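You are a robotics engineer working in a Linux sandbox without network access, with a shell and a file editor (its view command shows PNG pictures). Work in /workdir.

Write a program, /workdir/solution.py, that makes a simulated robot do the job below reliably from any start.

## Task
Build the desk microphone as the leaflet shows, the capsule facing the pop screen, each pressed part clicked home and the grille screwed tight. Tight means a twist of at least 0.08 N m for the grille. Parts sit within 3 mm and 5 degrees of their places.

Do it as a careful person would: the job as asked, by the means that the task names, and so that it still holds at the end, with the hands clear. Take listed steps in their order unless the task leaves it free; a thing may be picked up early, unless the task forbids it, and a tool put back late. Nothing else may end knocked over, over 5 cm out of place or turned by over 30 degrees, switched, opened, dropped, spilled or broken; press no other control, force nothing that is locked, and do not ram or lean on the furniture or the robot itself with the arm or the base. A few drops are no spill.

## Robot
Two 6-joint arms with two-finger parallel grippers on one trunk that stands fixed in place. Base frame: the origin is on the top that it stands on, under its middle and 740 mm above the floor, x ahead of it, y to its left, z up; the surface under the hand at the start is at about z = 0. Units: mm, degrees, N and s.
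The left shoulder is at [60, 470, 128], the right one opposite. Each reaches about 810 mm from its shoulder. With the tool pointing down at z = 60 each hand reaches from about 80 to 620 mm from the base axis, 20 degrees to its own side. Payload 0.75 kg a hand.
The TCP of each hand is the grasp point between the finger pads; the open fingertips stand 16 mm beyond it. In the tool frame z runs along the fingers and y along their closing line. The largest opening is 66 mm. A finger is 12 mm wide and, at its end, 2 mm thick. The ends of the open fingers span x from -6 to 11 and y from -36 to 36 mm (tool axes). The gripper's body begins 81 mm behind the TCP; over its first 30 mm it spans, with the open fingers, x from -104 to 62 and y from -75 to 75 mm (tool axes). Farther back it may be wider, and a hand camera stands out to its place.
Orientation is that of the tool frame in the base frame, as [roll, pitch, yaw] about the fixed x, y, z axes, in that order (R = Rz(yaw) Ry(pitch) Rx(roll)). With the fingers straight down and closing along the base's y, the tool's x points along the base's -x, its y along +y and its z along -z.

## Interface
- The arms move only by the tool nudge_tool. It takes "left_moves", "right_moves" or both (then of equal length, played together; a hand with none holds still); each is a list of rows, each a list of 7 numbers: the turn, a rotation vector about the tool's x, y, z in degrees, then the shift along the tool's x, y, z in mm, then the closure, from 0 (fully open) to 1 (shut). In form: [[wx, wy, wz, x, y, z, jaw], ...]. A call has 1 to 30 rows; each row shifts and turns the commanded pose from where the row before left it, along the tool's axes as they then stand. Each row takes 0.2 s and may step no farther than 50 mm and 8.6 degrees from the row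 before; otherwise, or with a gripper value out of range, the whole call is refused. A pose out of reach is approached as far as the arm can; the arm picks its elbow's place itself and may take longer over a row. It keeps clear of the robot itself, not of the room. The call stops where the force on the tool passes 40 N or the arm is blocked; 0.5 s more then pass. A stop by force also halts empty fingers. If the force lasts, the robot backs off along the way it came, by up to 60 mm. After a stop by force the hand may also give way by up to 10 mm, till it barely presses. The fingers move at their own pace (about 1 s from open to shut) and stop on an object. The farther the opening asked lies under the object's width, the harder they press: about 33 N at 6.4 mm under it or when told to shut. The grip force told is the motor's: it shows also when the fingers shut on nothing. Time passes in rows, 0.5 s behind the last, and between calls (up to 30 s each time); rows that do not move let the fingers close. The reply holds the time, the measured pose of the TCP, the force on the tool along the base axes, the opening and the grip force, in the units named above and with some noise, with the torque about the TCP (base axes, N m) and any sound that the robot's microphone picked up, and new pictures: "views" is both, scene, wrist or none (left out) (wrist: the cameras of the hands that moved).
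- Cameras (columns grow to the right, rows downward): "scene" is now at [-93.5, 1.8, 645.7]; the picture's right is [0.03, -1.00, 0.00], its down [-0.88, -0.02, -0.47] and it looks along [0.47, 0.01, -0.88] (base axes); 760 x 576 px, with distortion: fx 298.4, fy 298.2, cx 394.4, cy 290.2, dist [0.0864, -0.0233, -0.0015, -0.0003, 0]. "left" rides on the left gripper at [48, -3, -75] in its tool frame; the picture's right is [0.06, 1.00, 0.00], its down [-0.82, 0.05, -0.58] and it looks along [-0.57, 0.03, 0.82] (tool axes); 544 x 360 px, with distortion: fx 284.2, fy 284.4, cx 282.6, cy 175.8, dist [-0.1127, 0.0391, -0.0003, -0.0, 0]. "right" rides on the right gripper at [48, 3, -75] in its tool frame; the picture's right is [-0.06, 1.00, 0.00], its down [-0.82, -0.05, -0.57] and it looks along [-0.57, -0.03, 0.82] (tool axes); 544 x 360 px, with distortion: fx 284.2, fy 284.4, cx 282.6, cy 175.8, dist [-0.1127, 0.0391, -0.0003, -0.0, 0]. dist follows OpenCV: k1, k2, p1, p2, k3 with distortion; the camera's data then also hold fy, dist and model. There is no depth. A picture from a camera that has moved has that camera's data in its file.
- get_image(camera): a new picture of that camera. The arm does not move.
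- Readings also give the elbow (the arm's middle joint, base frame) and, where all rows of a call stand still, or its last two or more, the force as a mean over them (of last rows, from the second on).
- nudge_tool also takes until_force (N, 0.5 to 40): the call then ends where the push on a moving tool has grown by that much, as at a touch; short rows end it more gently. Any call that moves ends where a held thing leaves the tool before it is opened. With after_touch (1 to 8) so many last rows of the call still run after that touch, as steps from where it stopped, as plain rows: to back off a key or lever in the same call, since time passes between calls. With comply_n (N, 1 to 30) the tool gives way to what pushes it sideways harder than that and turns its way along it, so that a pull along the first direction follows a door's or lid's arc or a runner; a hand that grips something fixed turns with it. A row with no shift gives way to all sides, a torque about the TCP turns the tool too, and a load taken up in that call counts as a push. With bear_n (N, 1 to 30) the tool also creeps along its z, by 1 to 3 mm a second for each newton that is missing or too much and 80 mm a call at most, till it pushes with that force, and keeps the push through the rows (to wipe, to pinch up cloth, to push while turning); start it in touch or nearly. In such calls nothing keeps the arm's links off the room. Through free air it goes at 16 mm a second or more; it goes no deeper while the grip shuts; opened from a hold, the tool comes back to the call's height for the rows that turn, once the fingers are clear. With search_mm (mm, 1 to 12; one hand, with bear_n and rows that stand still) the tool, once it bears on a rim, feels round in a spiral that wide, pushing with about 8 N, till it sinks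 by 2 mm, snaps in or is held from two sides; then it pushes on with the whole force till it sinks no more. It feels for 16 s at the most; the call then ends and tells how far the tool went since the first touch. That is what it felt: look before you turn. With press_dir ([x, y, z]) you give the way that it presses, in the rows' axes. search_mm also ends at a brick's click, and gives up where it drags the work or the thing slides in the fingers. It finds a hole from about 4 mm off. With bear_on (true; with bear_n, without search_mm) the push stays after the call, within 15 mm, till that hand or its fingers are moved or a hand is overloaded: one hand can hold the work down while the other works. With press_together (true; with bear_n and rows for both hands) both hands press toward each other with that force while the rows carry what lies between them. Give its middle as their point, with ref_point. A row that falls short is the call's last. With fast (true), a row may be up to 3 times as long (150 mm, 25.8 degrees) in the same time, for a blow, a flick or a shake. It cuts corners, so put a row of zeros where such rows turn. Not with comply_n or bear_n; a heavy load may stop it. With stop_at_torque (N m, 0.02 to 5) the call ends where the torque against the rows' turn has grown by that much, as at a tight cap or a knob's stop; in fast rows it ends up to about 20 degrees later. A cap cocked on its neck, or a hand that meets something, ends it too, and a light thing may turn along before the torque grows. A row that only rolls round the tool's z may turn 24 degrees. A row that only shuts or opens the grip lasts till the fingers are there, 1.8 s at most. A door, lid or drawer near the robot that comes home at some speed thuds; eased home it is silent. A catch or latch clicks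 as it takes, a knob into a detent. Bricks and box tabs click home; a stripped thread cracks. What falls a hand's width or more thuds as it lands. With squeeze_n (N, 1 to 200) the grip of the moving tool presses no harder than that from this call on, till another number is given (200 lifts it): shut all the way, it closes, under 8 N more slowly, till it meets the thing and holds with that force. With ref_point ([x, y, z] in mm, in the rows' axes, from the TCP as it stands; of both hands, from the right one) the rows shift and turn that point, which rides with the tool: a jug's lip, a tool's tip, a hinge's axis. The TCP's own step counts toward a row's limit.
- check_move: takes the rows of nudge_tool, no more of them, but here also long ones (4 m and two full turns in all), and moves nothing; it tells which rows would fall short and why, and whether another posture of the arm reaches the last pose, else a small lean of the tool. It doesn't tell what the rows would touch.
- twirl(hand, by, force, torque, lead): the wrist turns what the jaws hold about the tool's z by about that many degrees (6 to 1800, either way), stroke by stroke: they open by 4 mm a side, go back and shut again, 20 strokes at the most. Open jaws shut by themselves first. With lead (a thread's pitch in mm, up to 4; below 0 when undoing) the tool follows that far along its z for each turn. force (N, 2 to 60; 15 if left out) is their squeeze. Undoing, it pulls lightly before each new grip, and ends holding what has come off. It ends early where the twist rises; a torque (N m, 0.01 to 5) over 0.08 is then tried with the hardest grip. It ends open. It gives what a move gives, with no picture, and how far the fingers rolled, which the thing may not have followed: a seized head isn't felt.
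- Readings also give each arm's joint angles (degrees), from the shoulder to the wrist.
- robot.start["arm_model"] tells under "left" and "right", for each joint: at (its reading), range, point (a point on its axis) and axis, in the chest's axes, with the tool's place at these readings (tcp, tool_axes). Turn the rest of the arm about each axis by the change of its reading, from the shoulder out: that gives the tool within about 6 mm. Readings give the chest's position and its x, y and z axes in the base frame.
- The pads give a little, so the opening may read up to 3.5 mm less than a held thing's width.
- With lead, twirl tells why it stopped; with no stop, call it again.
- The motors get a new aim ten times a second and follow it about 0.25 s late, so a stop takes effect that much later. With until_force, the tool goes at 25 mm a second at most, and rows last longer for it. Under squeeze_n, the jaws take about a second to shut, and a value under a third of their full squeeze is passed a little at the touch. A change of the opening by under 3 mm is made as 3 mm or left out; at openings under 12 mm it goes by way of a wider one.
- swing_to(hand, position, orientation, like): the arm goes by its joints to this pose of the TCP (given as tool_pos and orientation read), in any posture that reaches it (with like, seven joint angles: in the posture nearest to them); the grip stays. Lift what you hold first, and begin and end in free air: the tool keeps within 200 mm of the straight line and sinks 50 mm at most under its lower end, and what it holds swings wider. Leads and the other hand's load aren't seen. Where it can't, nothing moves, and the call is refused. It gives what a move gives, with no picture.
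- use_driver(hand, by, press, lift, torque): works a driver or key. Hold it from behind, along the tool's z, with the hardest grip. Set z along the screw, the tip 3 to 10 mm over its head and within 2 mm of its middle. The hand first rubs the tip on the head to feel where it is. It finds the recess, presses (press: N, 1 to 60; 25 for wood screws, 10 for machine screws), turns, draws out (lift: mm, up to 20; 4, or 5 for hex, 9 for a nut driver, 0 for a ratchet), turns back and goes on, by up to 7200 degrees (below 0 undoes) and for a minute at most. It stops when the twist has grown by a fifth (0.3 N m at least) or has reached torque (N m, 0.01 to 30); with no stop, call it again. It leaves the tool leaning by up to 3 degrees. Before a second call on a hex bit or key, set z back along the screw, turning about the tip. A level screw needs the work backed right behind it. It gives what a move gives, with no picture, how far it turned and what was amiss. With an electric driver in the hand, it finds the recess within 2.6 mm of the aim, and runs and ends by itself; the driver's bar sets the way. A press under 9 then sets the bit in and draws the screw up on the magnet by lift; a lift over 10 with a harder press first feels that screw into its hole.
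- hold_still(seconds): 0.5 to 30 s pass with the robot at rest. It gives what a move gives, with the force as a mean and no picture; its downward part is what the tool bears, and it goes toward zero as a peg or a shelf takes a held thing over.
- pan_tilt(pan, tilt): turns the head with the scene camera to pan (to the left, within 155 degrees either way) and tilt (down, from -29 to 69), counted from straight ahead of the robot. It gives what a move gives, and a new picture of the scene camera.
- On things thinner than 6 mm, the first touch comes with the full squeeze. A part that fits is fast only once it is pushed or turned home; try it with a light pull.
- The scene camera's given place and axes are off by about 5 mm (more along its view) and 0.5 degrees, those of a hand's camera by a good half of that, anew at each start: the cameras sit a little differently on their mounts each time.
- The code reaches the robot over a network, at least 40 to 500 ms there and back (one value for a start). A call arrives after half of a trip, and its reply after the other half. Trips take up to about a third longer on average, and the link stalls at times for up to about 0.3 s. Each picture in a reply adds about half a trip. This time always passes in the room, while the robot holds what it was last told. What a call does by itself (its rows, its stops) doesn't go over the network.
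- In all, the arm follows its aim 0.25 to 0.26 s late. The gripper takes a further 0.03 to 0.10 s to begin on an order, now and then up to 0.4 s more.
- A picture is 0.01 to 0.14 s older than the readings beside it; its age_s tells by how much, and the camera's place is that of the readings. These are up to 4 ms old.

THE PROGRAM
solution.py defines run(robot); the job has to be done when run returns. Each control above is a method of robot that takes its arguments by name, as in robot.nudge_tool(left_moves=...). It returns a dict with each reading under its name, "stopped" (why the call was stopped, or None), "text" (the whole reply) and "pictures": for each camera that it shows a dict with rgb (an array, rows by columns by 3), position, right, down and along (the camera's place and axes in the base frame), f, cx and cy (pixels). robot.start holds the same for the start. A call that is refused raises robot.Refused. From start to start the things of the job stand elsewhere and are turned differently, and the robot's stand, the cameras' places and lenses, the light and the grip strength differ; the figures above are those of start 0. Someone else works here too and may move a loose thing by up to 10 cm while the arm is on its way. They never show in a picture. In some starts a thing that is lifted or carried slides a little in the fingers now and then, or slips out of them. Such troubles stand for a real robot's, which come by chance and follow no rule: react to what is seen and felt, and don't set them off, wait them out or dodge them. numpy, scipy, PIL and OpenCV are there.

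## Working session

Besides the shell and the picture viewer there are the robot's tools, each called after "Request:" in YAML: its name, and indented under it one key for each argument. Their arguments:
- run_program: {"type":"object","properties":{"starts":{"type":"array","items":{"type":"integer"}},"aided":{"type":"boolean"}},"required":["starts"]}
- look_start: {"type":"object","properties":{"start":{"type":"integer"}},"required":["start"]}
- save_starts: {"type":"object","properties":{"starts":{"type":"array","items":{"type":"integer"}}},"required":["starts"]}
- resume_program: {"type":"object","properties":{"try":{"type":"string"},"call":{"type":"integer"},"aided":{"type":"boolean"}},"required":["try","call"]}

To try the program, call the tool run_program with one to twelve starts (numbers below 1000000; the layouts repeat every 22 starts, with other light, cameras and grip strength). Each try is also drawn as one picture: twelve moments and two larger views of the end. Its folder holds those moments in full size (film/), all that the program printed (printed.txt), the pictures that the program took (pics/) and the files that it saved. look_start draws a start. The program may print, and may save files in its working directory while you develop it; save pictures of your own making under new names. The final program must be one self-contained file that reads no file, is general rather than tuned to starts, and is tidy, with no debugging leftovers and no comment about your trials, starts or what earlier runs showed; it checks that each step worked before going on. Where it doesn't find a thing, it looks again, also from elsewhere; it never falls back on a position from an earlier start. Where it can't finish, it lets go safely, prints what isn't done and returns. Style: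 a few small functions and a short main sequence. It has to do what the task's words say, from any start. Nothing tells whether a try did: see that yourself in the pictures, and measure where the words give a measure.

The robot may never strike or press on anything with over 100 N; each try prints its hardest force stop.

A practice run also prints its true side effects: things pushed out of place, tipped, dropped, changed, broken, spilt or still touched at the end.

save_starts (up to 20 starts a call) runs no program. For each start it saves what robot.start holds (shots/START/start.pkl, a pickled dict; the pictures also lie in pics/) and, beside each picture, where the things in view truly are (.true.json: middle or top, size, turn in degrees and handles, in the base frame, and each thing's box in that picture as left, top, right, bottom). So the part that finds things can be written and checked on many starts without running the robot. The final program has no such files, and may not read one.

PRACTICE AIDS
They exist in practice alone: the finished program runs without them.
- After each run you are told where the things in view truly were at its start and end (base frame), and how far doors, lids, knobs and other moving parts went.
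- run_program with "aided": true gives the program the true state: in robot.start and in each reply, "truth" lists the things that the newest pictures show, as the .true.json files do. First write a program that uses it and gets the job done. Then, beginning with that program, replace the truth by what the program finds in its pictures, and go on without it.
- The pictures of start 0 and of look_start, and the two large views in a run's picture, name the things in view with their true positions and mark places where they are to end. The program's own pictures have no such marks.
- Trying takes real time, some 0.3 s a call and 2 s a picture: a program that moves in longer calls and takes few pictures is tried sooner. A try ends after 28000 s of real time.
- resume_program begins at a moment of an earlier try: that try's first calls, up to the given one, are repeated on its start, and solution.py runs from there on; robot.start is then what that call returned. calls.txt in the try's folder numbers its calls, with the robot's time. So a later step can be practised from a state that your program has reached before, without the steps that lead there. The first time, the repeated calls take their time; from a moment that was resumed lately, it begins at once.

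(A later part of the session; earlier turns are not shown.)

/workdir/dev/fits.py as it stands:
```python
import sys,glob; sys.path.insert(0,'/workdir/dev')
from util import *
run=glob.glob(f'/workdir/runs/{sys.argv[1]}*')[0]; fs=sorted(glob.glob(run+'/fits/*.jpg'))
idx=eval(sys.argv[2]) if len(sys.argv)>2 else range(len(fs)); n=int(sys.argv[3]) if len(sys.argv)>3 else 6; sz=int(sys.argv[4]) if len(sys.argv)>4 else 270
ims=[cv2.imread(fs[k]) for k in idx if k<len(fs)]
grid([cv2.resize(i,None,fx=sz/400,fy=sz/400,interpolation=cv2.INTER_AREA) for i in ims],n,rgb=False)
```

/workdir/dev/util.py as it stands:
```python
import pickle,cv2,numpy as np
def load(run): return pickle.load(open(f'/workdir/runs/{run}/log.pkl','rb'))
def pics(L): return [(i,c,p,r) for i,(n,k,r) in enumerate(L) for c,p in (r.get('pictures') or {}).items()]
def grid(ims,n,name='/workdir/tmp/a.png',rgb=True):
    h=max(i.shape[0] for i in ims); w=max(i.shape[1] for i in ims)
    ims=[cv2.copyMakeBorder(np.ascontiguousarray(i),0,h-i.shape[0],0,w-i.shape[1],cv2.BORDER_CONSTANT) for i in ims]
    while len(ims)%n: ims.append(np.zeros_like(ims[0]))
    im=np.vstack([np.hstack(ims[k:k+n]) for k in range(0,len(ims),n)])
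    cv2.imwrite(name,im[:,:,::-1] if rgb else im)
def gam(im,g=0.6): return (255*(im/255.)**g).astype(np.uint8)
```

```bash
cd /workdir; cat src/30_pictures*; grep -h -B1 "      slot" runs/028_*/dev.txt | grep -v "^--" | paste - - | awk '{fn=$4; n=$NF; if (n>3||n<-3) print fn, $5,$6,$7, n}' | head -40; grep -h "      slot" runs/028_*/dev.txt | wc -l
```

```text
# ---------------------------------------------------------------- pictures

SEEN, UNSEEN = 0.2, 0.3  # the share of an outline that has to lie on edges, and that of one out of view
FINGER = np.array([[17.4, 19.7, -25], [9.2, 2.1, 16], [9.2, 0, 16], [-0.5, 0, 16], [-22.7, 6.1, -45]])


def finger_corners(opening):
    return [(FINGER + Y * opening / 2) * [1, side, 1] for side in (1, -1)]


class Picture:
    """One camera picture, with the means to fit shapes to its edges. Poses here are in the camera's frame."""

    def __init__(self, data):
        self.rgb = data['rgb']
        axes = Rotation.from_matrix(np.column_stack([data['right'], data['down'], data['along']])).as_matrix()
        self.camera = pose(data['position'], axes)
        self.lens = np.array([[data['f'], 0, data['cx']], [0, data['fy'], data['cy']], [0, 0, 1]])
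        self.distortion = np.asarray(data['dist'], float)
        self.tone = np.sqrt(cv2.GaussianBlur(self.rgb.astype(np.float32), (0, 0), 0.7) + 4)
        self.light = cv2.GaussianBlur((self.rgb.astype(np.float32) / 255) ** 2.2, (0, 0), 0.7)
        self.free = np.ones(self.rgb.shape[:2], np.uint8)
        self.maps = None

    def project(self, points):
        k1, k2, p1, p2, k3 = self.distortion
        x, y = (points[..., :2] / np.maximum(points[..., 2:], 5)).T
        r = np.minimum(x * x + y * y, 2.5)
        g = 1 + r * (k1 + r * (k2 + r * k3))
        g += 2 * np.clip(p1 * y + p2 * x, -0.01, 0.01)
        bent = np.array([x * g + p2 * r, y * g + p1 * r])
        return bent.T * np.diag(self.lens)[:2] + self.lens[:2, 2]

    def rays(self, pixels):
        xy = cv2.undistortPoints(np.asarray(pixels, float).reshape(-1, 1, 2), self.lens, self.distortion)[:, 0]
        return np.c_[xy, np.ones(len(xy))]

    def shows(self, pixels):
        u, v = np.round(pixels).astype(int).T
        height, width = self.free.shape
        return (u.clip(3, width - 4) == u) & (v.clip(3, height - 4) == v) & (self.free[v % height, u % width] > 0)

    def mask_fingers(self, hand, opening):
        for corners, aside in zip(finger_corners(opening), (2000, -2000)):
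            uv = self.project(apply(hand, corners))
            out = uv[1] + 1.6 * (uv[0] - uv[1])
            shade = np.int32([[out, *uv[1:4], uv[3] + 1.6 * (uv[4] - uv[3]), [aside, 900], [aside, out[1]]]])
            cv2.fillPoly(self.free, shade, 0)
            cv2.polylines(self.free, shade, True, 0, 7)

    def silhouette(self, shape, T):
        mask = np.zeros_like(self.free)
        for solid in shape:
            corners = apply(T @ solid.frame, solid.corners())
            if corners[:, 2].max() > 20:
                cv2.fillConvexPoly(mask, cv2.convexHull(self.project(corners).round().astype(np.int32)), 1)
        return mask

    def tints(self, bare):
        """For each pixel: how much lighter, redder and bluer it is than the bare pixels, and the first squared."""
        logs = np.log(self.tone ** 2 + 4)
        red, green, blue = np.moveaxis(logs - np.median(logs[bare], 0), 2, 0)
        light = (red + green + blue) / 3
        return np.dstack([light, red - green, blue - green, light ** 2])

    def trace(self, shape, T, cover=()):
        """The edge points that should show, with their pixels, normals and weights."""
        eye = inv(T)[:3, 3]
        p, t, w = outline(shape, eye)
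        seen = apply(T, p)
        for solid in cover:
            w = w * ~solid.hides(seen, np.zeros(3), 1.0)
        uv = self.project(seen)
        normal = unit(self.project(apply(T, p + 0.1 * t)) - uv)[:, ::-1] * [1, -1]
        keep = (w > 0.02) & self.shows(uv) & (seen[:, 2] > 20)
        return p[keep], uv[keep], normal[keep], w[keep]

    def nearest_edges(self, uv, normal, spread):
        """For each pixel, how far along its normal the likeliest edge lies and how clear it is.

        Edges are chosen by tone, so that dark ones count, and placed by light, so that blur does not move them.
        """
        reach = np.ceil(2.5 * spread) + 2.5
        steps = np.arange(-reach, reach + 0.01, 0.5)
        across = np.array([-1.2, 0, 1.2])[:, None] * (normal[:, ::-1] * [1, -1])[:, None, None]
        at = (uv[:, None, None] + steps[:, None, None] * normal[:, None, None] + across).reshape(len(uv), -1, 2)
        slopes = []
        for image in (self.tone, self.light):
            line = cv2.remap(image, at.astype(np.float32), None, cv2.INTER_LINEAR, borderMode=cv2.BORDER_REPLICATE)
            line = line.reshape(len(uv), -1, 3, 3).mean(2)
            change = line[:, 2:] - line[:, :-2]
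            slope = np.sqrt(change.mean(2) ** 2 + 3 * change.var(2))
            slopes.append((slope[:, :-2], slope[:, 1:-1], slope[:, 2:]))
        rows, steps = np.arange(len(uv)), steps[2:-2]
        a, b, c = slopes[0]
        merit = ((b >= a) & (b > c)) * np.sqrt(np.maximum(b - 0.04, 0)) * np.exp(-0.5 * (steps / spread) ** 2)
        chosen = merit.argmax(1)
        clear = (merit.max(1) > 0) * (1 - 0.04 / (b[rows, chosen] ** 2 + 0.04))
        a, b, c = slopes[1]
        nearness = ((b >= a) & (b > c)) * np.maximum(1.6 - abs(steps - steps[chosen, None]), 0)
        peak = rows, nearness.argmax(1)
        exact = steps[peak[1]] + (a - c)[peak] / 4 / np.minimum((a - 2 * b + c)[peak], -1e-9)
        return np.where(nearness.max(1) > 0, exact, steps[chosen]), clear

    def edge_maps(self):
        """How much each pixel looks like an edge, for twelve directions."""
        if self.maps is None:
            tone = cv2.GaussianBlur(self.tone, (0, 0), 0.8)
            gx, gy = (cv2.Sobel(tone, cv2.CV_32F, k, 1 - k, scale=1 / 8) for k in (1, 0))
            xx, xy, yy = (gx * gx).mean(2), (gx * gy).mean(2), (gy * gy).mean(2)
            slopes = np.sqrt([abs(xx * c * c + 2 * xy * c * s + yy * s * s)
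                              for c, s in np.float32(turn(Z, np.arange(0, 180, 15))[:, :2, 0])])
            maps = np.tanh(np.maximum(slopes - np.roll(slopes, 6, 0), 0) / 0.2)
            self.maps = np.where(self.free > 0, maps, np.float32(0.15))
        return self.maps

    def votes(self, shape, T, reach, cover=()):
        """How well the outline matches when shifted by up to reach pixels, and its middle pixel."""
        _, uv, normal, w = self.trace(shape, T, cover)
        size = 2 * reach + 1
        total = np.zeros((size, size), np.float32)
        if len(uv) < 10:
            return total, self.lens[:2, 2]
        maps, (height, width) = self.edge_maps(), self.free.shape
        for (u, v), k, weight in zip(np.round(uv).astype(int) - reach, np.round(heading(normal.T) / 15) % 12, w):
            patch = maps[int(k), max(v, 0):v + size, max(u, 0):u + size]
            total[max(-v, 0):height - v, max(-u, 0):width - u] += np.float32(weight) * (patch - np.float32(0.15))
        return total / w.sum(), uv.mean(0)

    def slide(self, shape, T, reach, cover=()):
        """The best shift of the whole outline across the picture: its score and the pose."""
        votes, middle = self.votes(shape, T, reach, cover)
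        step = np.array(np.unravel_index(votes.argmax(), votes.shape))[::-1] - reach
        a, b = unit(self.rays([middle, middle + step]))
        return votes.max(), twist(np.r_[np.degrees(np.cross(a, b)), 0, 0, 0]) @ T

    def slot_turn(self, T, length, cover=()):
        """By how much T has to be turned for the straight edges round its origin to run along its y axis."""
        turns = np.arange(-90, 90, 0.5)
        grid = np.stack(np.meshgrid(np.linspace(-4.5, 4.5, 31), np.linspace(-0.5, 0.5, 27) * length, [0]), -1)
        points = apply(T @ turn(Z, turns), grid.reshape(-1, 3))
        pixels, few = self.project(points), points[::30, ::10].reshape(-1, 3)
        hidden = ~self.shows(self.project(few)) | np.any([solid.hides(few, np.zeros(3)) for solid in cover], 0)
        if hidden.mean() > 0.1 or T[:3, 2] @ unit(T[:3, 3]) > -0.35:
            return 0
        tones = cv2.remap(self.tone.mean(2), pixels.astype(np.float32), None, cv2.INTER_CUBIC)
        return turns[(np.diff(tones.reshape(-1, 27, 31).mean(1)) ** 2).sum(1).argmax()]

    def motion(self, T, points):
        """How the pixels of the points move with each of the six twists of T."""
        nudged = [points + 0.01 * np.radians(np.cross(axis, points)) for axis in np.eye(3)]
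        nudged += [points + 0.01 * axis for axis in np.eye(3)]
        return np.stack([self.project(apply(T, p)) - self.project(apply(T, points)) for p in nudged], -1) / 0.01

    def refine(self, shape, T, prior, covariance, spreads=(4, 3, 2, 1.5, 1.2, 1.2), cover=()):
        """Draws the outline onto the edges: the share that found one, the pose and its covariance.

        Where little of the outline is in view, the share tends to UNSEEN.
        """
        known = inv(covariance)
        for spread in spreads:
            p, uv, normal, weight = self.trace(shape, T, cover)
            if len(p) < 10:
                return UNSEEN, prior, covariance
            offset, clear = self.nearest_edges(uv, normal, spread)
            J, strayed, step = np.einsum('ni,nij->nj', normal, self.motion(T, p)), between(prior, T), np.zeros(6)
            for _ in range(5):
                w = weight * clear / (1 + ((offset - J @ step) / (0.6 * spread)) ** 2) ** 2
                H = J.T * w @ J / 4 + known
                step = np.linalg.solve(H, J.T * w @ offset / 4 - known @ strayed)
            T = T @ twist(step)
        return (w.sum() + 10 * UNSEEN) / (weight.sum() + 10), T, inv(H)

    def fit(self, shape, prior, covariance, cover=(), tries=40):
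        """Searches all the poses that the covariance allows; gives what refine gives."""
        points = self.trace(shape, prior, cover)[0]
        if len(points) < 10:
            return UNSEEN, prior, covariance
        motion = self.motion(prior, points)
        blur = np.sqrt(np.einsum('nij,jk,nik->ni', motion, covariance, motion).max())
        starts = [prior]
        if blur > 1.5:
            draws = np.random.default_rng(0).multivariate_normal(np.zeros(6), covariance, min(tries, int(3 * blur)))
            middle = motion.mean(0)
            draws -= draws @ middle.T @ inv(middle @ covariance @ middle.T) @ middle @ covariance
            reach = int(min(3 * blur + 2, 110))
            slid = [self.slide(shape, prior @ twist(v), reach, cover) for v in (np.zeros(6), *draws)]
            starts += [T for _, T in sorted(slid, key=lambda s: -s[0])[:4]]
        fits = [self.refine(shape, T, prior, covariance, cover=cover) for T in starts]
        return max(fits, key=lambda f: f[0] - 0.002 * between(prior, f[1]) @ inv(covariance) @ between(prior, f[1]))


look capsule deck q=0.31 76.5
look capsule deck q=0.03 -5.5
check_hold bottom cup q=0.38 -4.0
check_hold capsule deck q=0.48 -3.5
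364
```

```bash
cd /workdir; python3 dev/brief.py 028_start14 10 90 | cut -c1-330
```

```text
[616 1179] ==== 10 pop screen
[616 1179] LOCATE pop screen
[619 1187] INSPECT pop screen
[623 1192] placed pop screen [ 227. -277. 6.] lean 0 miss 4
fit218 look screen 0.74 -0.1 -0.0 -0.1 -0.1 0.1 -0.1
[627 1192] plan 9.4 right w7 tip None tilt 65 65 [ 88. 12. 132. -49. 86. -31.] [ 91. 13. 125. -135. 28. -31.] to [113. 26. 97.]
[627 1192] PICK pop screen
fit219 look screen 0.70 0.1 0.1 0.1 -1.0 -1.1 -0.1
[635 1216] grip 0 -> 5.6 32.8 /0.57 /0.59 /0.59
[638 1220] fit223 <genexpr> rack q=0.44 d [-0.22 0.13 1.95 0. -5.38 0.03] prior [2. 3. 4. 5. 5. 1.] 0.1s
[638 1220] fit224 <genexpr> rack q=0.39 d [-0.05 0.1 1.27 -0. -2.65 0.01] prior [2. 3. 4. 5. 5. 1.] 0.1s
[638 1220] FIT_ON pop screen
fit225 chec screen 0.15 0.0 -0.1 -0.0 0.1 0.1 0.0 /0.28 /0.38
fit228 look foot 0.30 0.0 0.0 0.0 0.6 -0.3 0.1
fit229 chec screen 0.24 0.0 0.0 -0.0 -0.0 -0.0 -0.0 /0.33 /0.41
fit232 look foot 0.51 0.0 0.0 -0.0 0.1 -0.1 0.0
[652 1254] press 7.0 settled [ 0.88 -3.87 -10.01][-0.3 -1.3 -0. ]
      (0.1,1.0)7.0/5 (0.1,0.8)7.0/10 (0.1,0.6)7.0/12 (-0.3,0.6)6.9/14
fit233 chec screen 0.07 -0.0 0.0 0.0 -0.0 -0.0 0.0 /0.45 /0.47
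fit236 look foot 0.42 0.0 0.0 0.0 0.1 -0.1 0.1
fit237 chec screen 0.50 0.1 0.0 0.0 -0.0 0.1 -0.0 /0.51 /0.51
fit240 look foot 0.39 0.0 0.0 0.0 0.0 0.1 0.1
[666 1276] press 10.2 settled [0.15 0.09 0.47][ 0.1 -0. -0.1]
      (-0.2,0.0)8.3/2 (-0.1,0.1)5.6/2 (-0.2,0.4)4.7/3 (0.6,0.7)4.9/6 (0.5,1.0)4.8/10 (0.8,0.8)4.7/15
fit241 chec screen 0.43 0.0 0.0 0.0 -0.0 -0.0 -0.0 /0.48 /0.48
fit244 look foot 0.40 -0.0 -0.0 0.0 -0.1 -0.1 -0.1
fit245 chec screen 0.42 0.3 -0.1 0.0 0.1 0.2 -0.2 /0.51 /0.52
fit248 look foot 0.33 0.0 0.0 0.0 -0.0 0.1 0.1
[685 1305] press 7.2 settled [-0.35 0.06 -0.6 ][-0. -0.2 -0.1]
      (0.1,0.3)5.2/2 (0.1,0.1)4.1/2 (0.3,0.4)4.1/3 (0.3,0.4)3.8/6 (0.3,0.3)3.7/10 (0.0,0.3)3.7/15 (0.3,0.6)3.8/17 (0.0,0.7)3.8/20 (0.3,-0.2)3.4/26 (0.4,-0.7)3.0/27 (-0.8,-1.1)2.0/27 (0.3,-2.1)0.7/27 (0.3,-2.4)0.3/26 (0.2,-3.8)-1.1/27 (-0.4,-3.9)-1.4/29 (-0.9,-5.4)-4.8/28
fit249 chec screen 0.29 -0.0 -0.1 0.0 0.1 -0.0 -0.0 /0.40 /0.46
fit252 look foot 0.31 0.0 0.0 0.0 0.0 0.0 0.1
fit253 chec screen 0.35 0.0 0.0 -0.0 -0.0 0.0 -0.0 /0.37 /0.51
fit256 look foot 0.24 -0.0 -0.0 0.0 0.1 -0.0 -0.0
[717 1346] press 17.6 settled [-0.23 0.35 0.64][ 0.2 0. -0.1]
      (-0.2,0.1)15.3/1 (-0.1,0.3)12.3/2 (-0.3,0.7)7.4/1 (-0.6,0.7)3.2/2 (-0.3,0.7)1.0/0 (-0.3,0.8)-1.9/0 (-0.3,0.9)-2.9/2 (-0.2,1.3)-2.9/3 (0.0,1.3)-2.9/7 (0.2,1.1)-3.0/10 (-0.1,0.8)-3.0/16 (-0.7,0.5)-3.4/21 (-1.8,0.2)-3.5/16
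fit257 chec screen 0.43 0.0 -0.1 -0.0 0.1 -0.0 -0.0 /0.44 /0.48
fit260 look foot 0.32 -0.0 0.0 0.0 0.0 -0.1 -0.1
fit261 chec screen 0.33 0.1 -0.1 -0.0 0.1 0.1 -0.0 /0.35 /0.35
fit264 look foot 0.22 -0.0 -0.0 -0.0 0.0 -0.0 -0.0
[742 1379] press 17.4 settled [0.12 0.16 0.35][ 0.1 0. -0.3]
      (0.0,0.0)15.3/2 (0.4,0.3)12.3/1 (0.2,0.4)7.7/2 (-0.1,0.3)3.4/2 (-0.2,0.2)1.1/2 (-0.3,0.3)-1.8/0 (-0.0,0.5)-2.8/2 (0.1,0.8)-3.4/2 (0.3,1.0)-3.5/6 (0.2,1.5)-3.7/11
fit265 chec screen 0.44 -0.0 0.0 -0.0 -0.1 -0.0 -0.0 /0.48 /0.48
fit268 look foot 0.32 -0.0 -0.0 0.0 0.1 0.0 -0.0
fit269 chec screen 0.36 -0.0 0.1 -0.0 -0.1 -0.0 -0.0 /0.36 /0.50
fit272 look foot 0.21 0.0 0.0 -0.0 -0.1 -0.0 0.0
[763 1409] press 16.5 settled [ 0.07 0.36 -0.45][-0.1 0. -0.2]
      (0.1,0.1)14.6/1 (0.1,0.4)11.8/0 (0.6,0.5)7.7/1 (0.1,0.6)4.2/1 (0.1,0.4)2.9/1 (0.1,0.4)1.3/0 (-0.1,0.3)-0.1/1 (-0.6,0.5)-2.2/1 (-0.3,0.5)-3.8/0
fit273 chec screen 0.41 -0.0 0.1 -0.0 -0.1 -0.0 -0.0 /0.48 /0.47
fit276 look foot 0.35 0.0 0.0 0.0 0.1 0.1 0.1
fit277 chec screen 0.36 -0.6 0.1 -0.0 -0.1 -0.6 0.2 /0.35 /0.39
fit280 look foot 0.32 0.0 -0.0 0.1 -0.1 0.1 0.0
[784 1443] press 18.2 settled [-1.48 0.83 1.2 ][ 0.4 0.2 -0.2]
      (0.4,-0.6)15.2/2 (0.6,-0.5)11.1/0 (0.4,-0.6)5.3/1 (0.3,-0.8)1.9/1 (0.2,-0.6)-0.9/1 (0.3,0.3)-3.4/2 (0.4,1.0)-3.5/4
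fit281 chec screen 0.45 -0.5 0.1 -0.0 -0.1 -0.5 0.1 /0.49 /0.47
fit284 look foot 0.43 -0.0 -0.0 -0.0 -0.1 0.1 -0.0
fit285 chec screen 0.33 0.4 -0.0 0.0 0.0 0.4 -0.1 /0.35 /0.37
fit288 look foot 0.31 0.0 0.0 -0.0 0.1 0.1 0.1
[801 1471] press 16.9 settled [ 0.16 0.05 -0.11][-0.1 -0. -0.1]
      (0.4,0.1)14.7/1 (0.1,-0.7)11.7/1 (0.7,-1.1)7.0/1 (0.2,-1.1)2.9/1 (0.3,-1.3)0.3/0 (0.6,-1.0)-1.7/1 (0.1,-0.3)-3.8/2
fit289 chec screen 0.41 -0.4 0.1 -0.0 -0.1 -0.4 0.1 /0.46 /0.48
fit292 look foot 0.42 -0.0 -0.0 0.0 -0.0 -0.3 -0.2
[811 1483] PRINT Trying again: the pop screen does not go onto its seat.
[811 1483] LOCATE pop screen
[815 1495] PRINT Trying again: no hand can take the pop screen further.
[815 1495] LOCATE pop screen
[816 1498] PRINT Trying again: no hand can take the pop screen further.
[816 1498] LOCATE pop screen
[817 1501] PRINT Trying again: no hand can take the pop screen further.
[817 1501] LOCATE pop screen
[818 1504] PRINT Trying again: no hand can take the pop screen further.
[818 1504] LOCATE pop screen
[819 1507] PRINT Trying again: no hand can take the pop screen further.
[819 1507] LOCATE pop screen
[820 1510] PRINT Trying again: no hand can take the pop screen further.
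[820 1510] LOCATE pop screen
[821 1513] PRINT Trying again: no hand can take the pop screen further.
[821 1513] LOCATE pop screen
[822 1516] PRINT Trying again: no hand can take the pop screen further.
[822 1516] LOCATE pop screen
[823 1519] PRINT Trying again: no hand can take the pop screen further.
[823 1519] LOCATE pop screen
[824 1522] PRINT Trying again: no hand can take the pop screen further.
[824 1522] LOCATE pop screen
[825 1526] PRINT Trying again: no hand can take the pop screen further.
[825 1526] PRINT Stopped: the pop screen could not be fitted. Not fitted: pop screen
[825 1526] PRINT The hands are not clear: no hand can take the pop screen further.
```

```bash
cd /workdir; python3 dev/fits.py 028_start14 "[219,220,225,227,229,231,233,235,237,247,251,255]" 4 400; awk '/==== 10/{on=1} on' runs/028_start14/dev.txt | grep "fit22[0-9]\|fit23[0-9]\|fit24[5-9]\|fit25[0-5]" | cut -c1-170
```

```text
[636 1216]   fit220 check_hold pop screen q=0.57 d [ 0.11 -0.01 -0.16 -0.08  0.12 -0.12] prior [0.9 2.2 1.4 3.  1.4 1. ] 0.5s
[636 1216]   fit221 check_hold pop screen q=0.59 d [ 0.37 -0.11 -0.16  0.13  0.75 -0.04] prior [4.9 2.2 1.2 3.1 7.1 3. ] 0.5s
[636 1216]   fit222 check_hold pop screen q=0.59 d [ 0.44 -0.12 -0.37  0.12  0.74  0.15] prior [19.4  7.5  3.7 10.2 26.8  8. ] 0.4s
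[638 1220]   fit223 <genexpr> rack q=0.44 d [-0.22  0.13  1.95  0.   -5.38  0.03] prior [2. 3. 4. 5. 5. 1.] 0.1s
[638 1220]   fit224 <genexpr> rack q=0.39 d [-0.05  0.1   1.27 -0.   -2.65  0.01] prior [2. 3. 4. 5. 5. 1.] 0.1s
[641 1227]   fit225 check_hold pop screen q=0.15 d [ 0.03 -0.06 -0.    0.12  0.06  0.01] prior [0.7 0.3 0.3 0.5 1.  0.5] 0.5s
[641 1227]   fit226 check_hold pop screen q=0.28 d [-0.56 -0.74  0.27  0.79 -1.31 -0.46] prior [4.9 2.2 1.2 3.1 7.1 3. ] 0.5s
[641 1227]   fit227 check_hold pop screen q=0.38 d [18.15 -2.19 -2.36  3.56 26.87  0.73] prior [19.4  7.5  3.7 10.2 26.8  8. ] 0.5s
[641 1227]   fit228 look foot q=0.30 d [ 0.03  0.03  0.02  0.64 -0.27  0.12] prior [0.2 0.2 0.4 0.9 1.  0.9] 1.2s
[644 1233]   fit229 check_hold pop screen q=0.24 d [ 0.02  0.01 -0.   -0.03 -0.01 -0.03] prior [0.7 0.3 0.3 0.5 1.  0.5] 0.5s
[644 1233]   fit230 check_hold pop screen q=0.33 d [-0.61 -0.38  0.15 -0.06 -3.55 -2.  ] prior [4.8 2.2 1.2 3.1 7.1 3. ] 0.5s
[644 1233]   fit231 check_hold pop screen q=0.41 d [ 8.52 -0.48 -2.09  0.3   9.67 -2.56] prior [19.3  7.5  3.7 10.3 27.   8. ] 0.5s
[644 1233]   fit232 look foot q=0.51 d [ 0.02  0.02 -0.02  0.07 -0.12  0.03] prior [0.2 0.2 0.3 0.6 0.6 0.6] 1.1s
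[660 1260]   fit233 check_hold pop screen q=0.07 d [-0.03  0.01  0.   -0.02 -0.03  0.01] prior [0.7 0.3 0.3 0.5 1.1 0.5] 0.4s
[660 1260]   fit234 check_hold pop screen q=0.45 d [ 2.    1.9  -0.74 -2.6   2.65 -0.32] prior [4.8 2.2 1.2 3.2 7.2 3. ] 0.5s
[660 1260]   fit235 check_hold pop screen q=0.47 d [-7.56  3.51 -2.93 -5.23 -9.99 -5.51] prior [19.3  7.6  3.7 10.7 27.6  8.1] 0.5s
[660 1260]   fit236 look foot q=0.42 d [ 0.01  0.01  0.02  0.08 -0.09  0.08] prior [0.2 0.2 0.3 0.6 0.6 0.6] 0.9s
[662 1265]   fit237 check_hold pop screen q=0.50 d [ 0.08  0.01  0.01 -0.    0.06 -0.03] prior [0.7 0.3 0.3 0.5 1.1 0.5] 0.5s
[662 1265]   fit238 check_hold pop screen q=0.51 d [ 1.15 -0.11 -0.05  0.15  1.4  -0.21] prior [4.9 2.2 1.3 3.2 7.3 3. ] 0.5s
[662 1265]   fit239 check_hold pop screen q=0.51 d [ 0.01  0.04  0.18 -0.02  0.06 -0.32] prior [19.4  7.4  3.8 10.5 27.8  8.1] 0.5s
[679 1290]   fit245 check_hold pop screen q=0.42 d [ 0.32 -0.09  0.    0.07  0.2  -0.16] prior [0.7 0.3 0.3 0.5 1.1 0.5] 0.5s
[679 1290]   fit246 check_hold pop screen q=0.51 d [-0.47  0.12  0.   -0.41 -1.87 -0.38] prior [4.9 2.2 1.3 3.2 7.3 3. ] 0.5s
[679 1290]   fit247 check_hold pop screen q=0.52 d [-0.5   0.12 -0.2  -0.43 -2.   -0.27] prior [19.4  7.4  3.8 10.5 27.8  8.1] 0.5s
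[679 1290]   fit248 look foot q=0.33 d [ 0.01  0.    0.   -0.03  0.05  0.07] prior [0.2 0.2 0.3 0.6 0.5 0.7] 0.2s
[709 1326]   fit249 check_hold pop screen q=0.29 d [-0.   -0.07  0.    0.1  -0.03 -0.02] prior [0.7 0.3 0.3 0.5 1.1 0.5] 0.5s
[709 1326]   fit250 check_hold pop screen q=0.40 d [ 0.92 -0.67  0.11  0.84  0.91 -0.62] prior [4.9 2.2 1.2 3.2 7.3 3. ] 0.5s
[709 1326]   fit251 check_hold pop screen q=0.46 d [ 1.37 -0.76  0.11  1.07  2.08  0.43] prior [19.4  7.4  3.7 10.6 28.   8.1] 0.5s
[709 1326]   fit252 look foot q=0.31 d [0.   0.   0.   0.02 0.02 0.05] prior [0.2 0.2 0.3 0.6 0.6 0.7] 0.9s
[711 1331]   fit253 check_hold pop screen q=0.35 d [ 0.01  0.02 -0.   -0.03  0.01 -0.01] prior [0.7 0.3 0.3 0.5 1.1 0.5] 0.5s
[711 1331]   fit254 check_hold pop screen q=0.37 d [-1.61  0.53 -0.01 -0.9  -2.91 -0.02] prior [4.9 2.2 1.3 3.2 7.3 3. ] 0.5s
[711 1331]   fit255 check_hold pop screen q=0.51 d [-14.43   2.05  -4.04  -3.32 -18.65   5.63] prior [19.4  7.4  3.8 10.5 27.8  8.1] 0.5s
```

View /workdir/tmp/a.png

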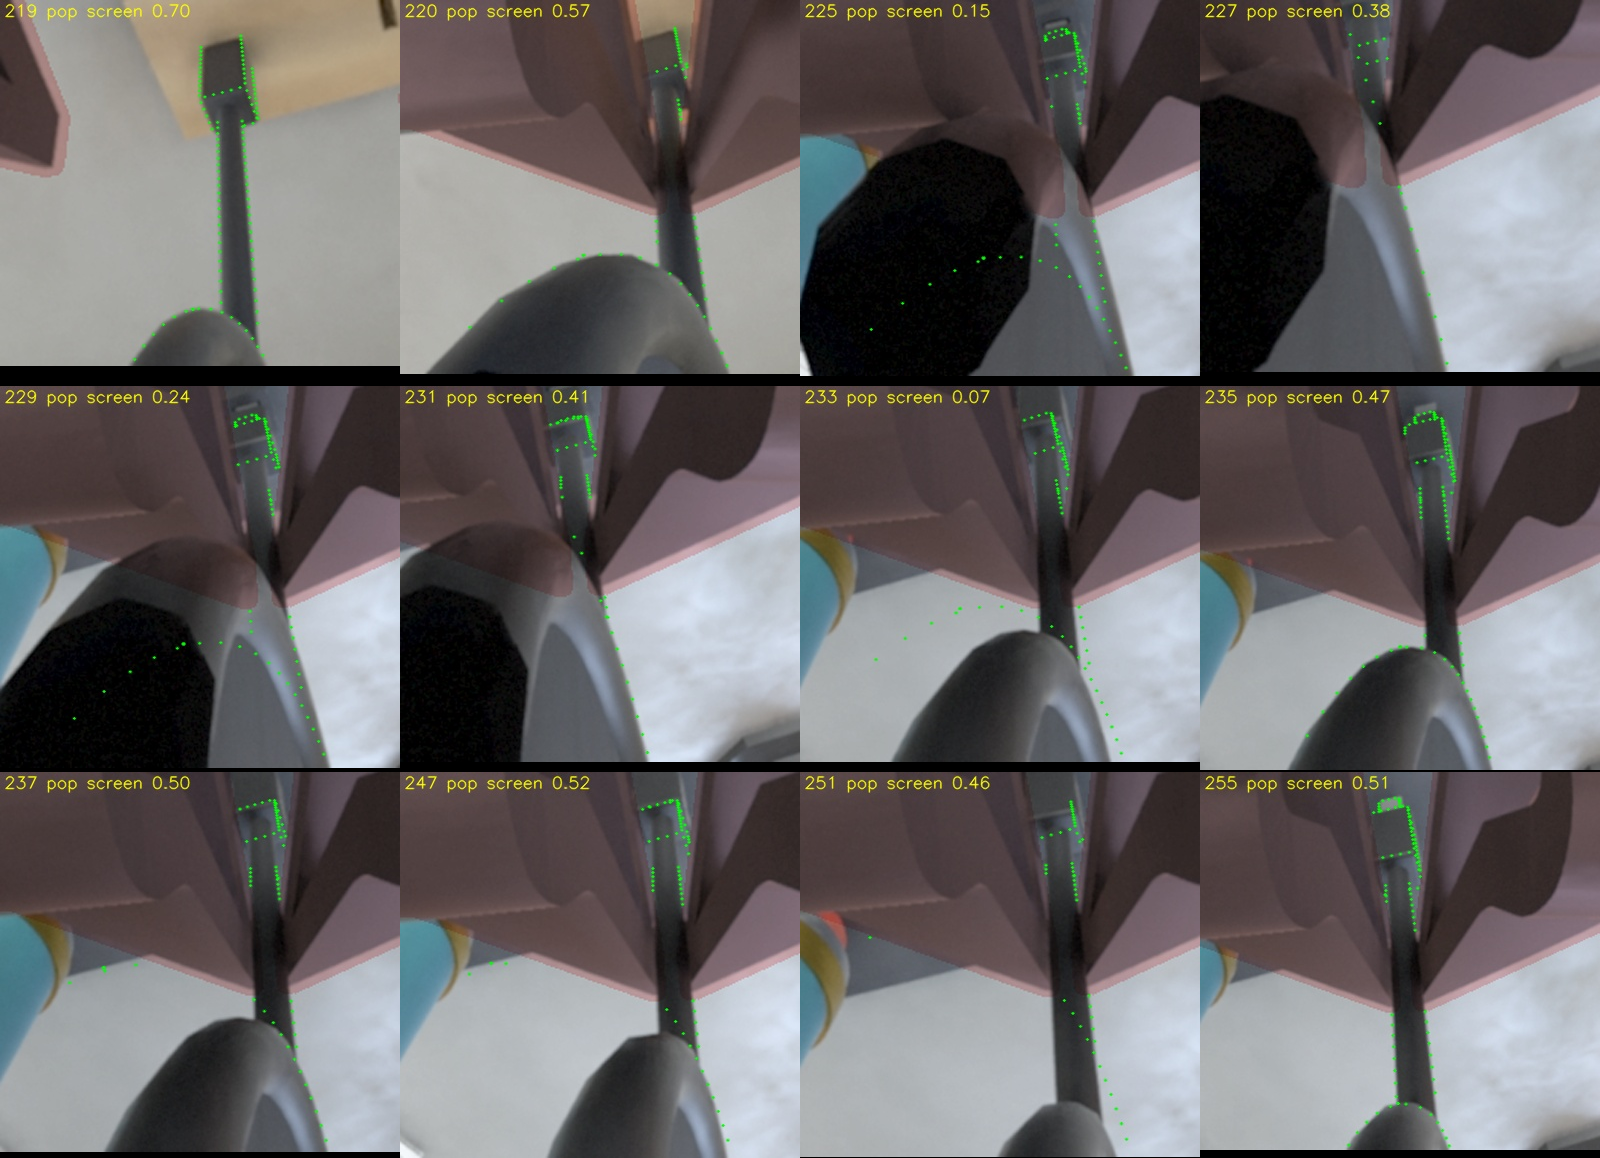

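```bash
cd /workdir; for d in runs/02[1-8]_*; do if grep -q "==== 10" $d/dev.txt 2>/dev/null; then awk -v d=$(basename $d) '/==== 10/{on=1} on&&/  plan/{p=p" | "$4" "$5" "$6" tip"$8" t"$10"/"$11} on&&/    press [0-9.-]+$/{n++} on&&/PRINT/{e++} on&&/JOINED/{j=1} END{print d, p, "presses", n, "prints", e, j?"OK":"FAIL"}' $d/dev.txt; fi; done
```

```text
022_start0  | 1.3 right w14 tipNone t45/45 | 1.3 right w12.9 tipNone t4/46 presses 1 prints 1 OK
022_start10  | 5.9 left w7 tipNone t45/45 presses 1 prints  OK
023_start24  | 6.4 right w7 tipNone t45/45 presses 1 prints 1 OK
023_start25  | 6.0 right w7 tipNone t65/65 presses 1 prints  OK
024_start15  | 7.4 right w7 tipNone t65/65 presses 1 prints  OK
024_start16  | 6.4 right w7 tipNone t65/65 presses 2 prints  OK
024_start17  | 3.2 right w14 tipNone t45/45 presses 1 prints  OK
024_start18  | 6.3 right w7 tipNone t65/65 presses 1 prints  OK
024_start21  | 3.8 right w7 tipNone t45/45 presses 1 prints  OK
024_start26  | 13.2 right w7 tipNone t45/45 presses 8 prints 11 FAIL
024_start29  | 4.1 right w7 tipNone t45/45 presses 1 prints  OK
024_start34  | 6.3 right w7 tipNone t55/55 presses 1 prints  OK
024_start35  | 11.9 right w7 tipNone t45/45 presses 1 prints  OK
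027_start26  | 14.3 right w14 tip91 t45/46 | 6.0 left w14 tipNone t36/55 presses 2 prints  OK
028_start14  | 9.4 right w7 tipNone t65/65 presses 8 prints 14 FAIL
028_start20  | 2.3 right w14 tipNone t45/45 presses 1 prints  OK
028_start28  | 0.7 left w14 tipNone t45/45 presses 1 prints  OK
028_start29  | 4.1 right w7 tipNone t45/45 presses 1 prints  OK
028_start30  | 6.0 left w7 tipNone t45/45 presses 1 prints  OK
028_start31  | 6.0 right w7 tipNone t65/65 presses 1 prints  OK
028_start32  | 5.6 left w7 tipNone t45/45 presses 1 prints  OK
028_start41  | 4.6 right w7 tipNone t45/45 presses 1 prints  OK
028_start44  | 1.3 right w14 tipNone t45/45 presses 1 prints  OK
028_start45  | 1.3 right w14 tipNone t45/45 presses 2 prints  OK
028_start46  | 6.4 right w7 tipNone t45/45 presses 1 prints  OK
```

```bash
cd /workdir; cat tmp/q5.py; cat src/10_geometry* src/20_shapes*
```

```text
exec(open('/workdir/dev/load.py').read())
import time,cProfile,pstats
permitted=lambda b,a,t: True
b=ck('024_start26',10)[0]; part=b.parts[10]
def show(w): return f'{w.cost:.1f} {w.arm.side} w{w.grasp.width} z{w.grasp.pose[2,3]:.0f} tip {w.tip} tilt {lean(w.start @ turn(X, 180)):.0f} {lean(w.goal @ turn(X, 180)):.0f} {w.arm.solve(w.start).round()} {w.arm.solve(w.goal).round()} to {w.goal[:3, 3].round()}'
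starts=holds(b,part,part.pose(),part.grasps,support=b.rack)
seats=holds(b,part,b.foot.pose()@part.seat,part.grasps,part.depth+part.above+HOVER,b.foot)
for w in carries(starts,seats)[:6]: print(show(w))
t=time.time()
cProfile.run('R=relays(b,part,[91],starts,seats)','/tmp/prof')
print(time.time()-t,len(R))
for w in sorted(R,key=lambda w:w.cost)[:8]: print(show(w))
pstats.Stats('/tmp/prof').sort_stats('cumtime').print_stats(10)
"""Builds the desk microphone from its leaflet.

Things are found by fitting their outlines to the pictures. Every fit also calibrates the arms,
whose readings are some degrees off. Lengths are in mm, angles in degrees, poses are 4 x 4 matrices.
"""
import functools
import itertools
import re
from dataclasses import dataclass

import cv2
import numpy as np
from scipy.sparse.csgraph import dijkstra
from scipy.spatial.transform import Rotation


class Trouble(Exception):
    """A step did not work; the text tells how."""


# ---------------------------------------------------------------- poses

X, Y, Z = np.eye(3)


def unit(v):
    v = np.asarray(v, float)
    return v / np.maximum(np.linalg.norm(v, axis=-1, keepdims=True), 1e-9)


def pose(place=(0, 0, 0), axes=np.eye(3)):
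    T = np.eye(4)
    T[:3, :3], T[:3, 3] = axes, place
    return T


def shift(x=0, y=0, z=0):
    return pose((x, y, z))


def turn(axis, degrees):
    """The turn about X, Y or Z; an array of angles gives an array of poses."""
    i, j = (np.argmax(axis) + np.array([1, 2])) % 3
    a = np.radians(degrees)
    T = np.zeros(np.shape(a) + (4, 4)) + np.eye(4)
    T[..., i, i], T[..., i, j], T[..., j, i], T[..., j, j] = np.cos(a), -np.sin(a), np.sin(a), np.cos(a)
    return T


def twist(v):
    """The pose given by a rotation vector and a shift."""
    return pose(v[3:], Rotation.from_rotvec(v[:3], degrees=True).as_matrix())


def untwist(T):
    return np.r_[Rotation.from_matrix(T[:3, :3]).as_rotvec(degrees=True), T[:3, 3]]


def inv(T):
    return np.linalg.inv(T)


def between(A, B):
    """The twist that leads from A to B, in the axes of A."""
    return untwist(inv(A) @ B)


def angle_between(A, B):
    return np.degrees(Rotation.from_matrix((inv(A) @ B)[..., :3, :3]).magnitude())


def apply(T, points):
    return np.asarray(points) @ np.swapaxes(T[..., :3, :3], -1, -2) + T[..., None, :3, 3]


def heading(v):
    return np.degrees(np.arctan2(v[1], v[0]))


def lean(T):
    """How far the z axis of a pose is from upright."""
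    return np.degrees(np.arccos(np.clip(T[..., 2, 2], -1, 1)))


# ---------------------------------------------------------------- shapes

class Solid:
    """A cylinder (size: diameter) or a box (size: two sides) that reaches from z0 to z1 in its frame.

    bevel rounds its edges, bore opens a round hole in its top, and with z0 = z1 it is a mere mark on a
    surface. weight, crease and base tell how well its outline, its inner edges and its lower edge show.
    """

    def __init__(self, size, z0, z1, frame=np.eye(4), bevel=0.4, bore=0, weight=1.0, crease=1.0, base=1.0):
        self.round = np.isscalar(size)
        self.half = np.r_[np.broadcast_to(size, 2), z1 - z0] / 2
        self.frame = frame @ shift(z=(z0 + z1) / 2)
        self.mark = z0 == z1
        self.bevel = 0 if self.mark else bevel
        self.bore, self.weight, self.crease, self.base = bore, weight, crease, base
        self.edges = self.rims() if self.round else self.box_edges()

    def moved(self, T):
        twin = object.__new__(Solid)
        twin.__dict__ = dict(self.__dict__, frame=T @ self.frame)
        return twin

    @staticmethod
    def spots(half):
        """Evenly spread places along an edge."""
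        n = int(np.clip(round(half / 1.2), 3, 30))
        return half * np.linspace(-1, 1, 2 * n + 1)[1::2, None]

    @staticmethod
    def pack(edges):
        """Rows of points, tangents and the normals of the two faces that meet there."""
        return np.concatenate([np.stack(np.broadcast_arrays(*edge)) for edge in edges], 1)

    def rims(self):
        r, _, h = self.half - self.bevel
        out = turn(Z, np.linspace(0, 360, 12 + 2 * int(r), endpoint=False))[:, :3, 0]
        along = np.cross(Z, out)
        edges = [(r * out + up * h * Z, along, up * Z, out) for up in ((1,) if self.mark else (1, -1))]
        if self.bore:
            edges.append((self.bore / 2 * out + h * Z, along, Z, unit(Z - out)))
        return self.pack(edges)

    def box_edges(self):
        h, E = self.half - self.bevel, np.eye(3)
        return self.pack([(self.spots(h[i]) * E[i] + a * h[j] * E[j] + b * h[k] * E[k], E[i], b * E[k], a * E[j])
                          for i, j, k in ((0, 1, 2), (1, 0, 2), (2, 0, 1)) for a in (1, -1) for b in (1, -1)
                          if not self.mark or (k == 2 and b == 1)])

    def corners(self):
        """Points that span the solid, in its frame."""
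        if self.round:
            return np.vstack([turn(Z, np.arange(0, 360, 30))[:, :3, :3] @ (self.half * [1, 0, up]) for up in (1, -1)])
        return self.half * np.array(list(itertools.product((1, -1), repeat=3)))

    def limbs(self, eye):
        """The two lines where the side of a cylinder turns away from the eye."""
        r, _, h = self.half - self.bevel
        wide = np.degrees(np.arccos(self.half[0] / max(np.hypot(*eye[:2]), self.half[0])))
        return self.pack([(r * out + self.spots(0.9 * h) * Z, Z, out, out)
                          for out in turn(Z, heading(eye) + np.array([wide, -wide]))[:, :3, 0]])

    def outline(self, eye):
        """Points on the edges as the eye sees them, with their tangents and weights."""
        eye = (eye - self.frame[:3, 3]) @ self.frame[:3, :3]
        p, t, a, b = np.hstack([self.edges, self.limbs(eye)]) if self.round and not self.mark else self.edges
        sight = unit(eye - p)
        fa, fb = (a * sight).sum(1), (b * sight).sum(1)
        limb, crease = (a == b).all(1), (fa > 0) & (fb > 0)
        bulge = np.where((crease | limb)[:, None], a + b, a * abs(fb)[:, None] + b * abs(fa)[:, None])
        w = np.where(crease, self.crease * np.clip(4 * np.minimum(fa, fb), 0, 1), (fa > 0) | (fb > 0))
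        w = np.where(limb, np.clip(4 * np.hypot(sight[:, 0], sight[:, 1]) - 0.4, 0, 1), w)
        w = (fa > 0.15) if self.mark else w * np.where(a[:, 2] < 0, self.base, 1)
        return apply(self.frame, p + self.bevel * unit(bulge)), t @ self.frame[:3, :3].T, self.weight * w

    def hides(self, points, eye, grow=-0.4):
        """Which of the points lie behind this solid."""
        if self.mark:
            return np.zeros(len(points), bool)
        o, d = (eye - self.frame[:3, 3]) @ self.frame[:3, :3], (points - eye) @ self.frame[:3, :3] + 1e-9
        h = self.half + grow
        ends = np.sort([(-h - o) / d, (h - o) / d], 0)
        near, far = ends[0].max(1), ends[1].min(1)
        if self.round:
            a, b = (d[:, :2] ** 2).sum(1), d[:, :2] @ o[:2]
            root = np.sqrt(np.maximum(b * b - a * (o[:2] @ o[:2] - h[0] ** 2), 0))
            near, far = np.maximum(near, (-b - root) / a), np.minimum(far, (-b + root) / a)
        entry, end = (np.linalg.norm(o[:2] + d[:, :2] * k, axis=1) for k in (near[:, None], 1))
        hollow = np.maximum(entry, end) < self.bore / 2 - grow * (self.bore > 0)
        return (near < far) & (near < 1) & (far > 0) & ~hollow

    def distance(self, points):
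        """Signed distance of points from this solid."""
        p = abs((points - self.frame[:3, 3]) @ self.frame[:3, :3])
        if self.round:
            p = np.stack([np.hypot(p[..., 0], p[..., 1]), p[..., 2]], -1)
        p = p - self.half[-p.shape[-1]:]
        return np.linalg.norm(np.maximum(p, 0), axis=-1) + np.minimum(p.max(-1), 0)


class Wire:
    """Straight edges that always show, each given by its ends."""

    def __init__(self, lines):
        self.points = np.concatenate([np.linspace(a, b, 18)[1:-1] for a, b in lines])
        self.tangents = np.repeat([unit(b - a) for a, b in lines], 16, 0)

    def outline(self, eye):
        return self.points, self.tangents, np.ones(len(self.points))

    def hides(self, points, eye):
        return np.zeros(len(points), bool)


def moved(shape, T):
    return [solid.moved(T) for solid in shape]


def outline(shape, eye):
    """The edges of a list of solids; what they hide of each other has no weight."""
    lines = [solid.outline(eye) for solid in shape]
    owner = np.repeat(np.arange(len(shape)), [len(line[0]) for line in lines])
    p, t, w = (np.concatenate(column) for column in zip(*lines))
    p, t, w, owner = p[w > 0], t[w > 0], w[w > 0], owner[w > 0]
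    for k, solid in enumerate(shape):
        w = w * ((owner == k) | ~solid.hides(p, eye))
    return p, t, w
```

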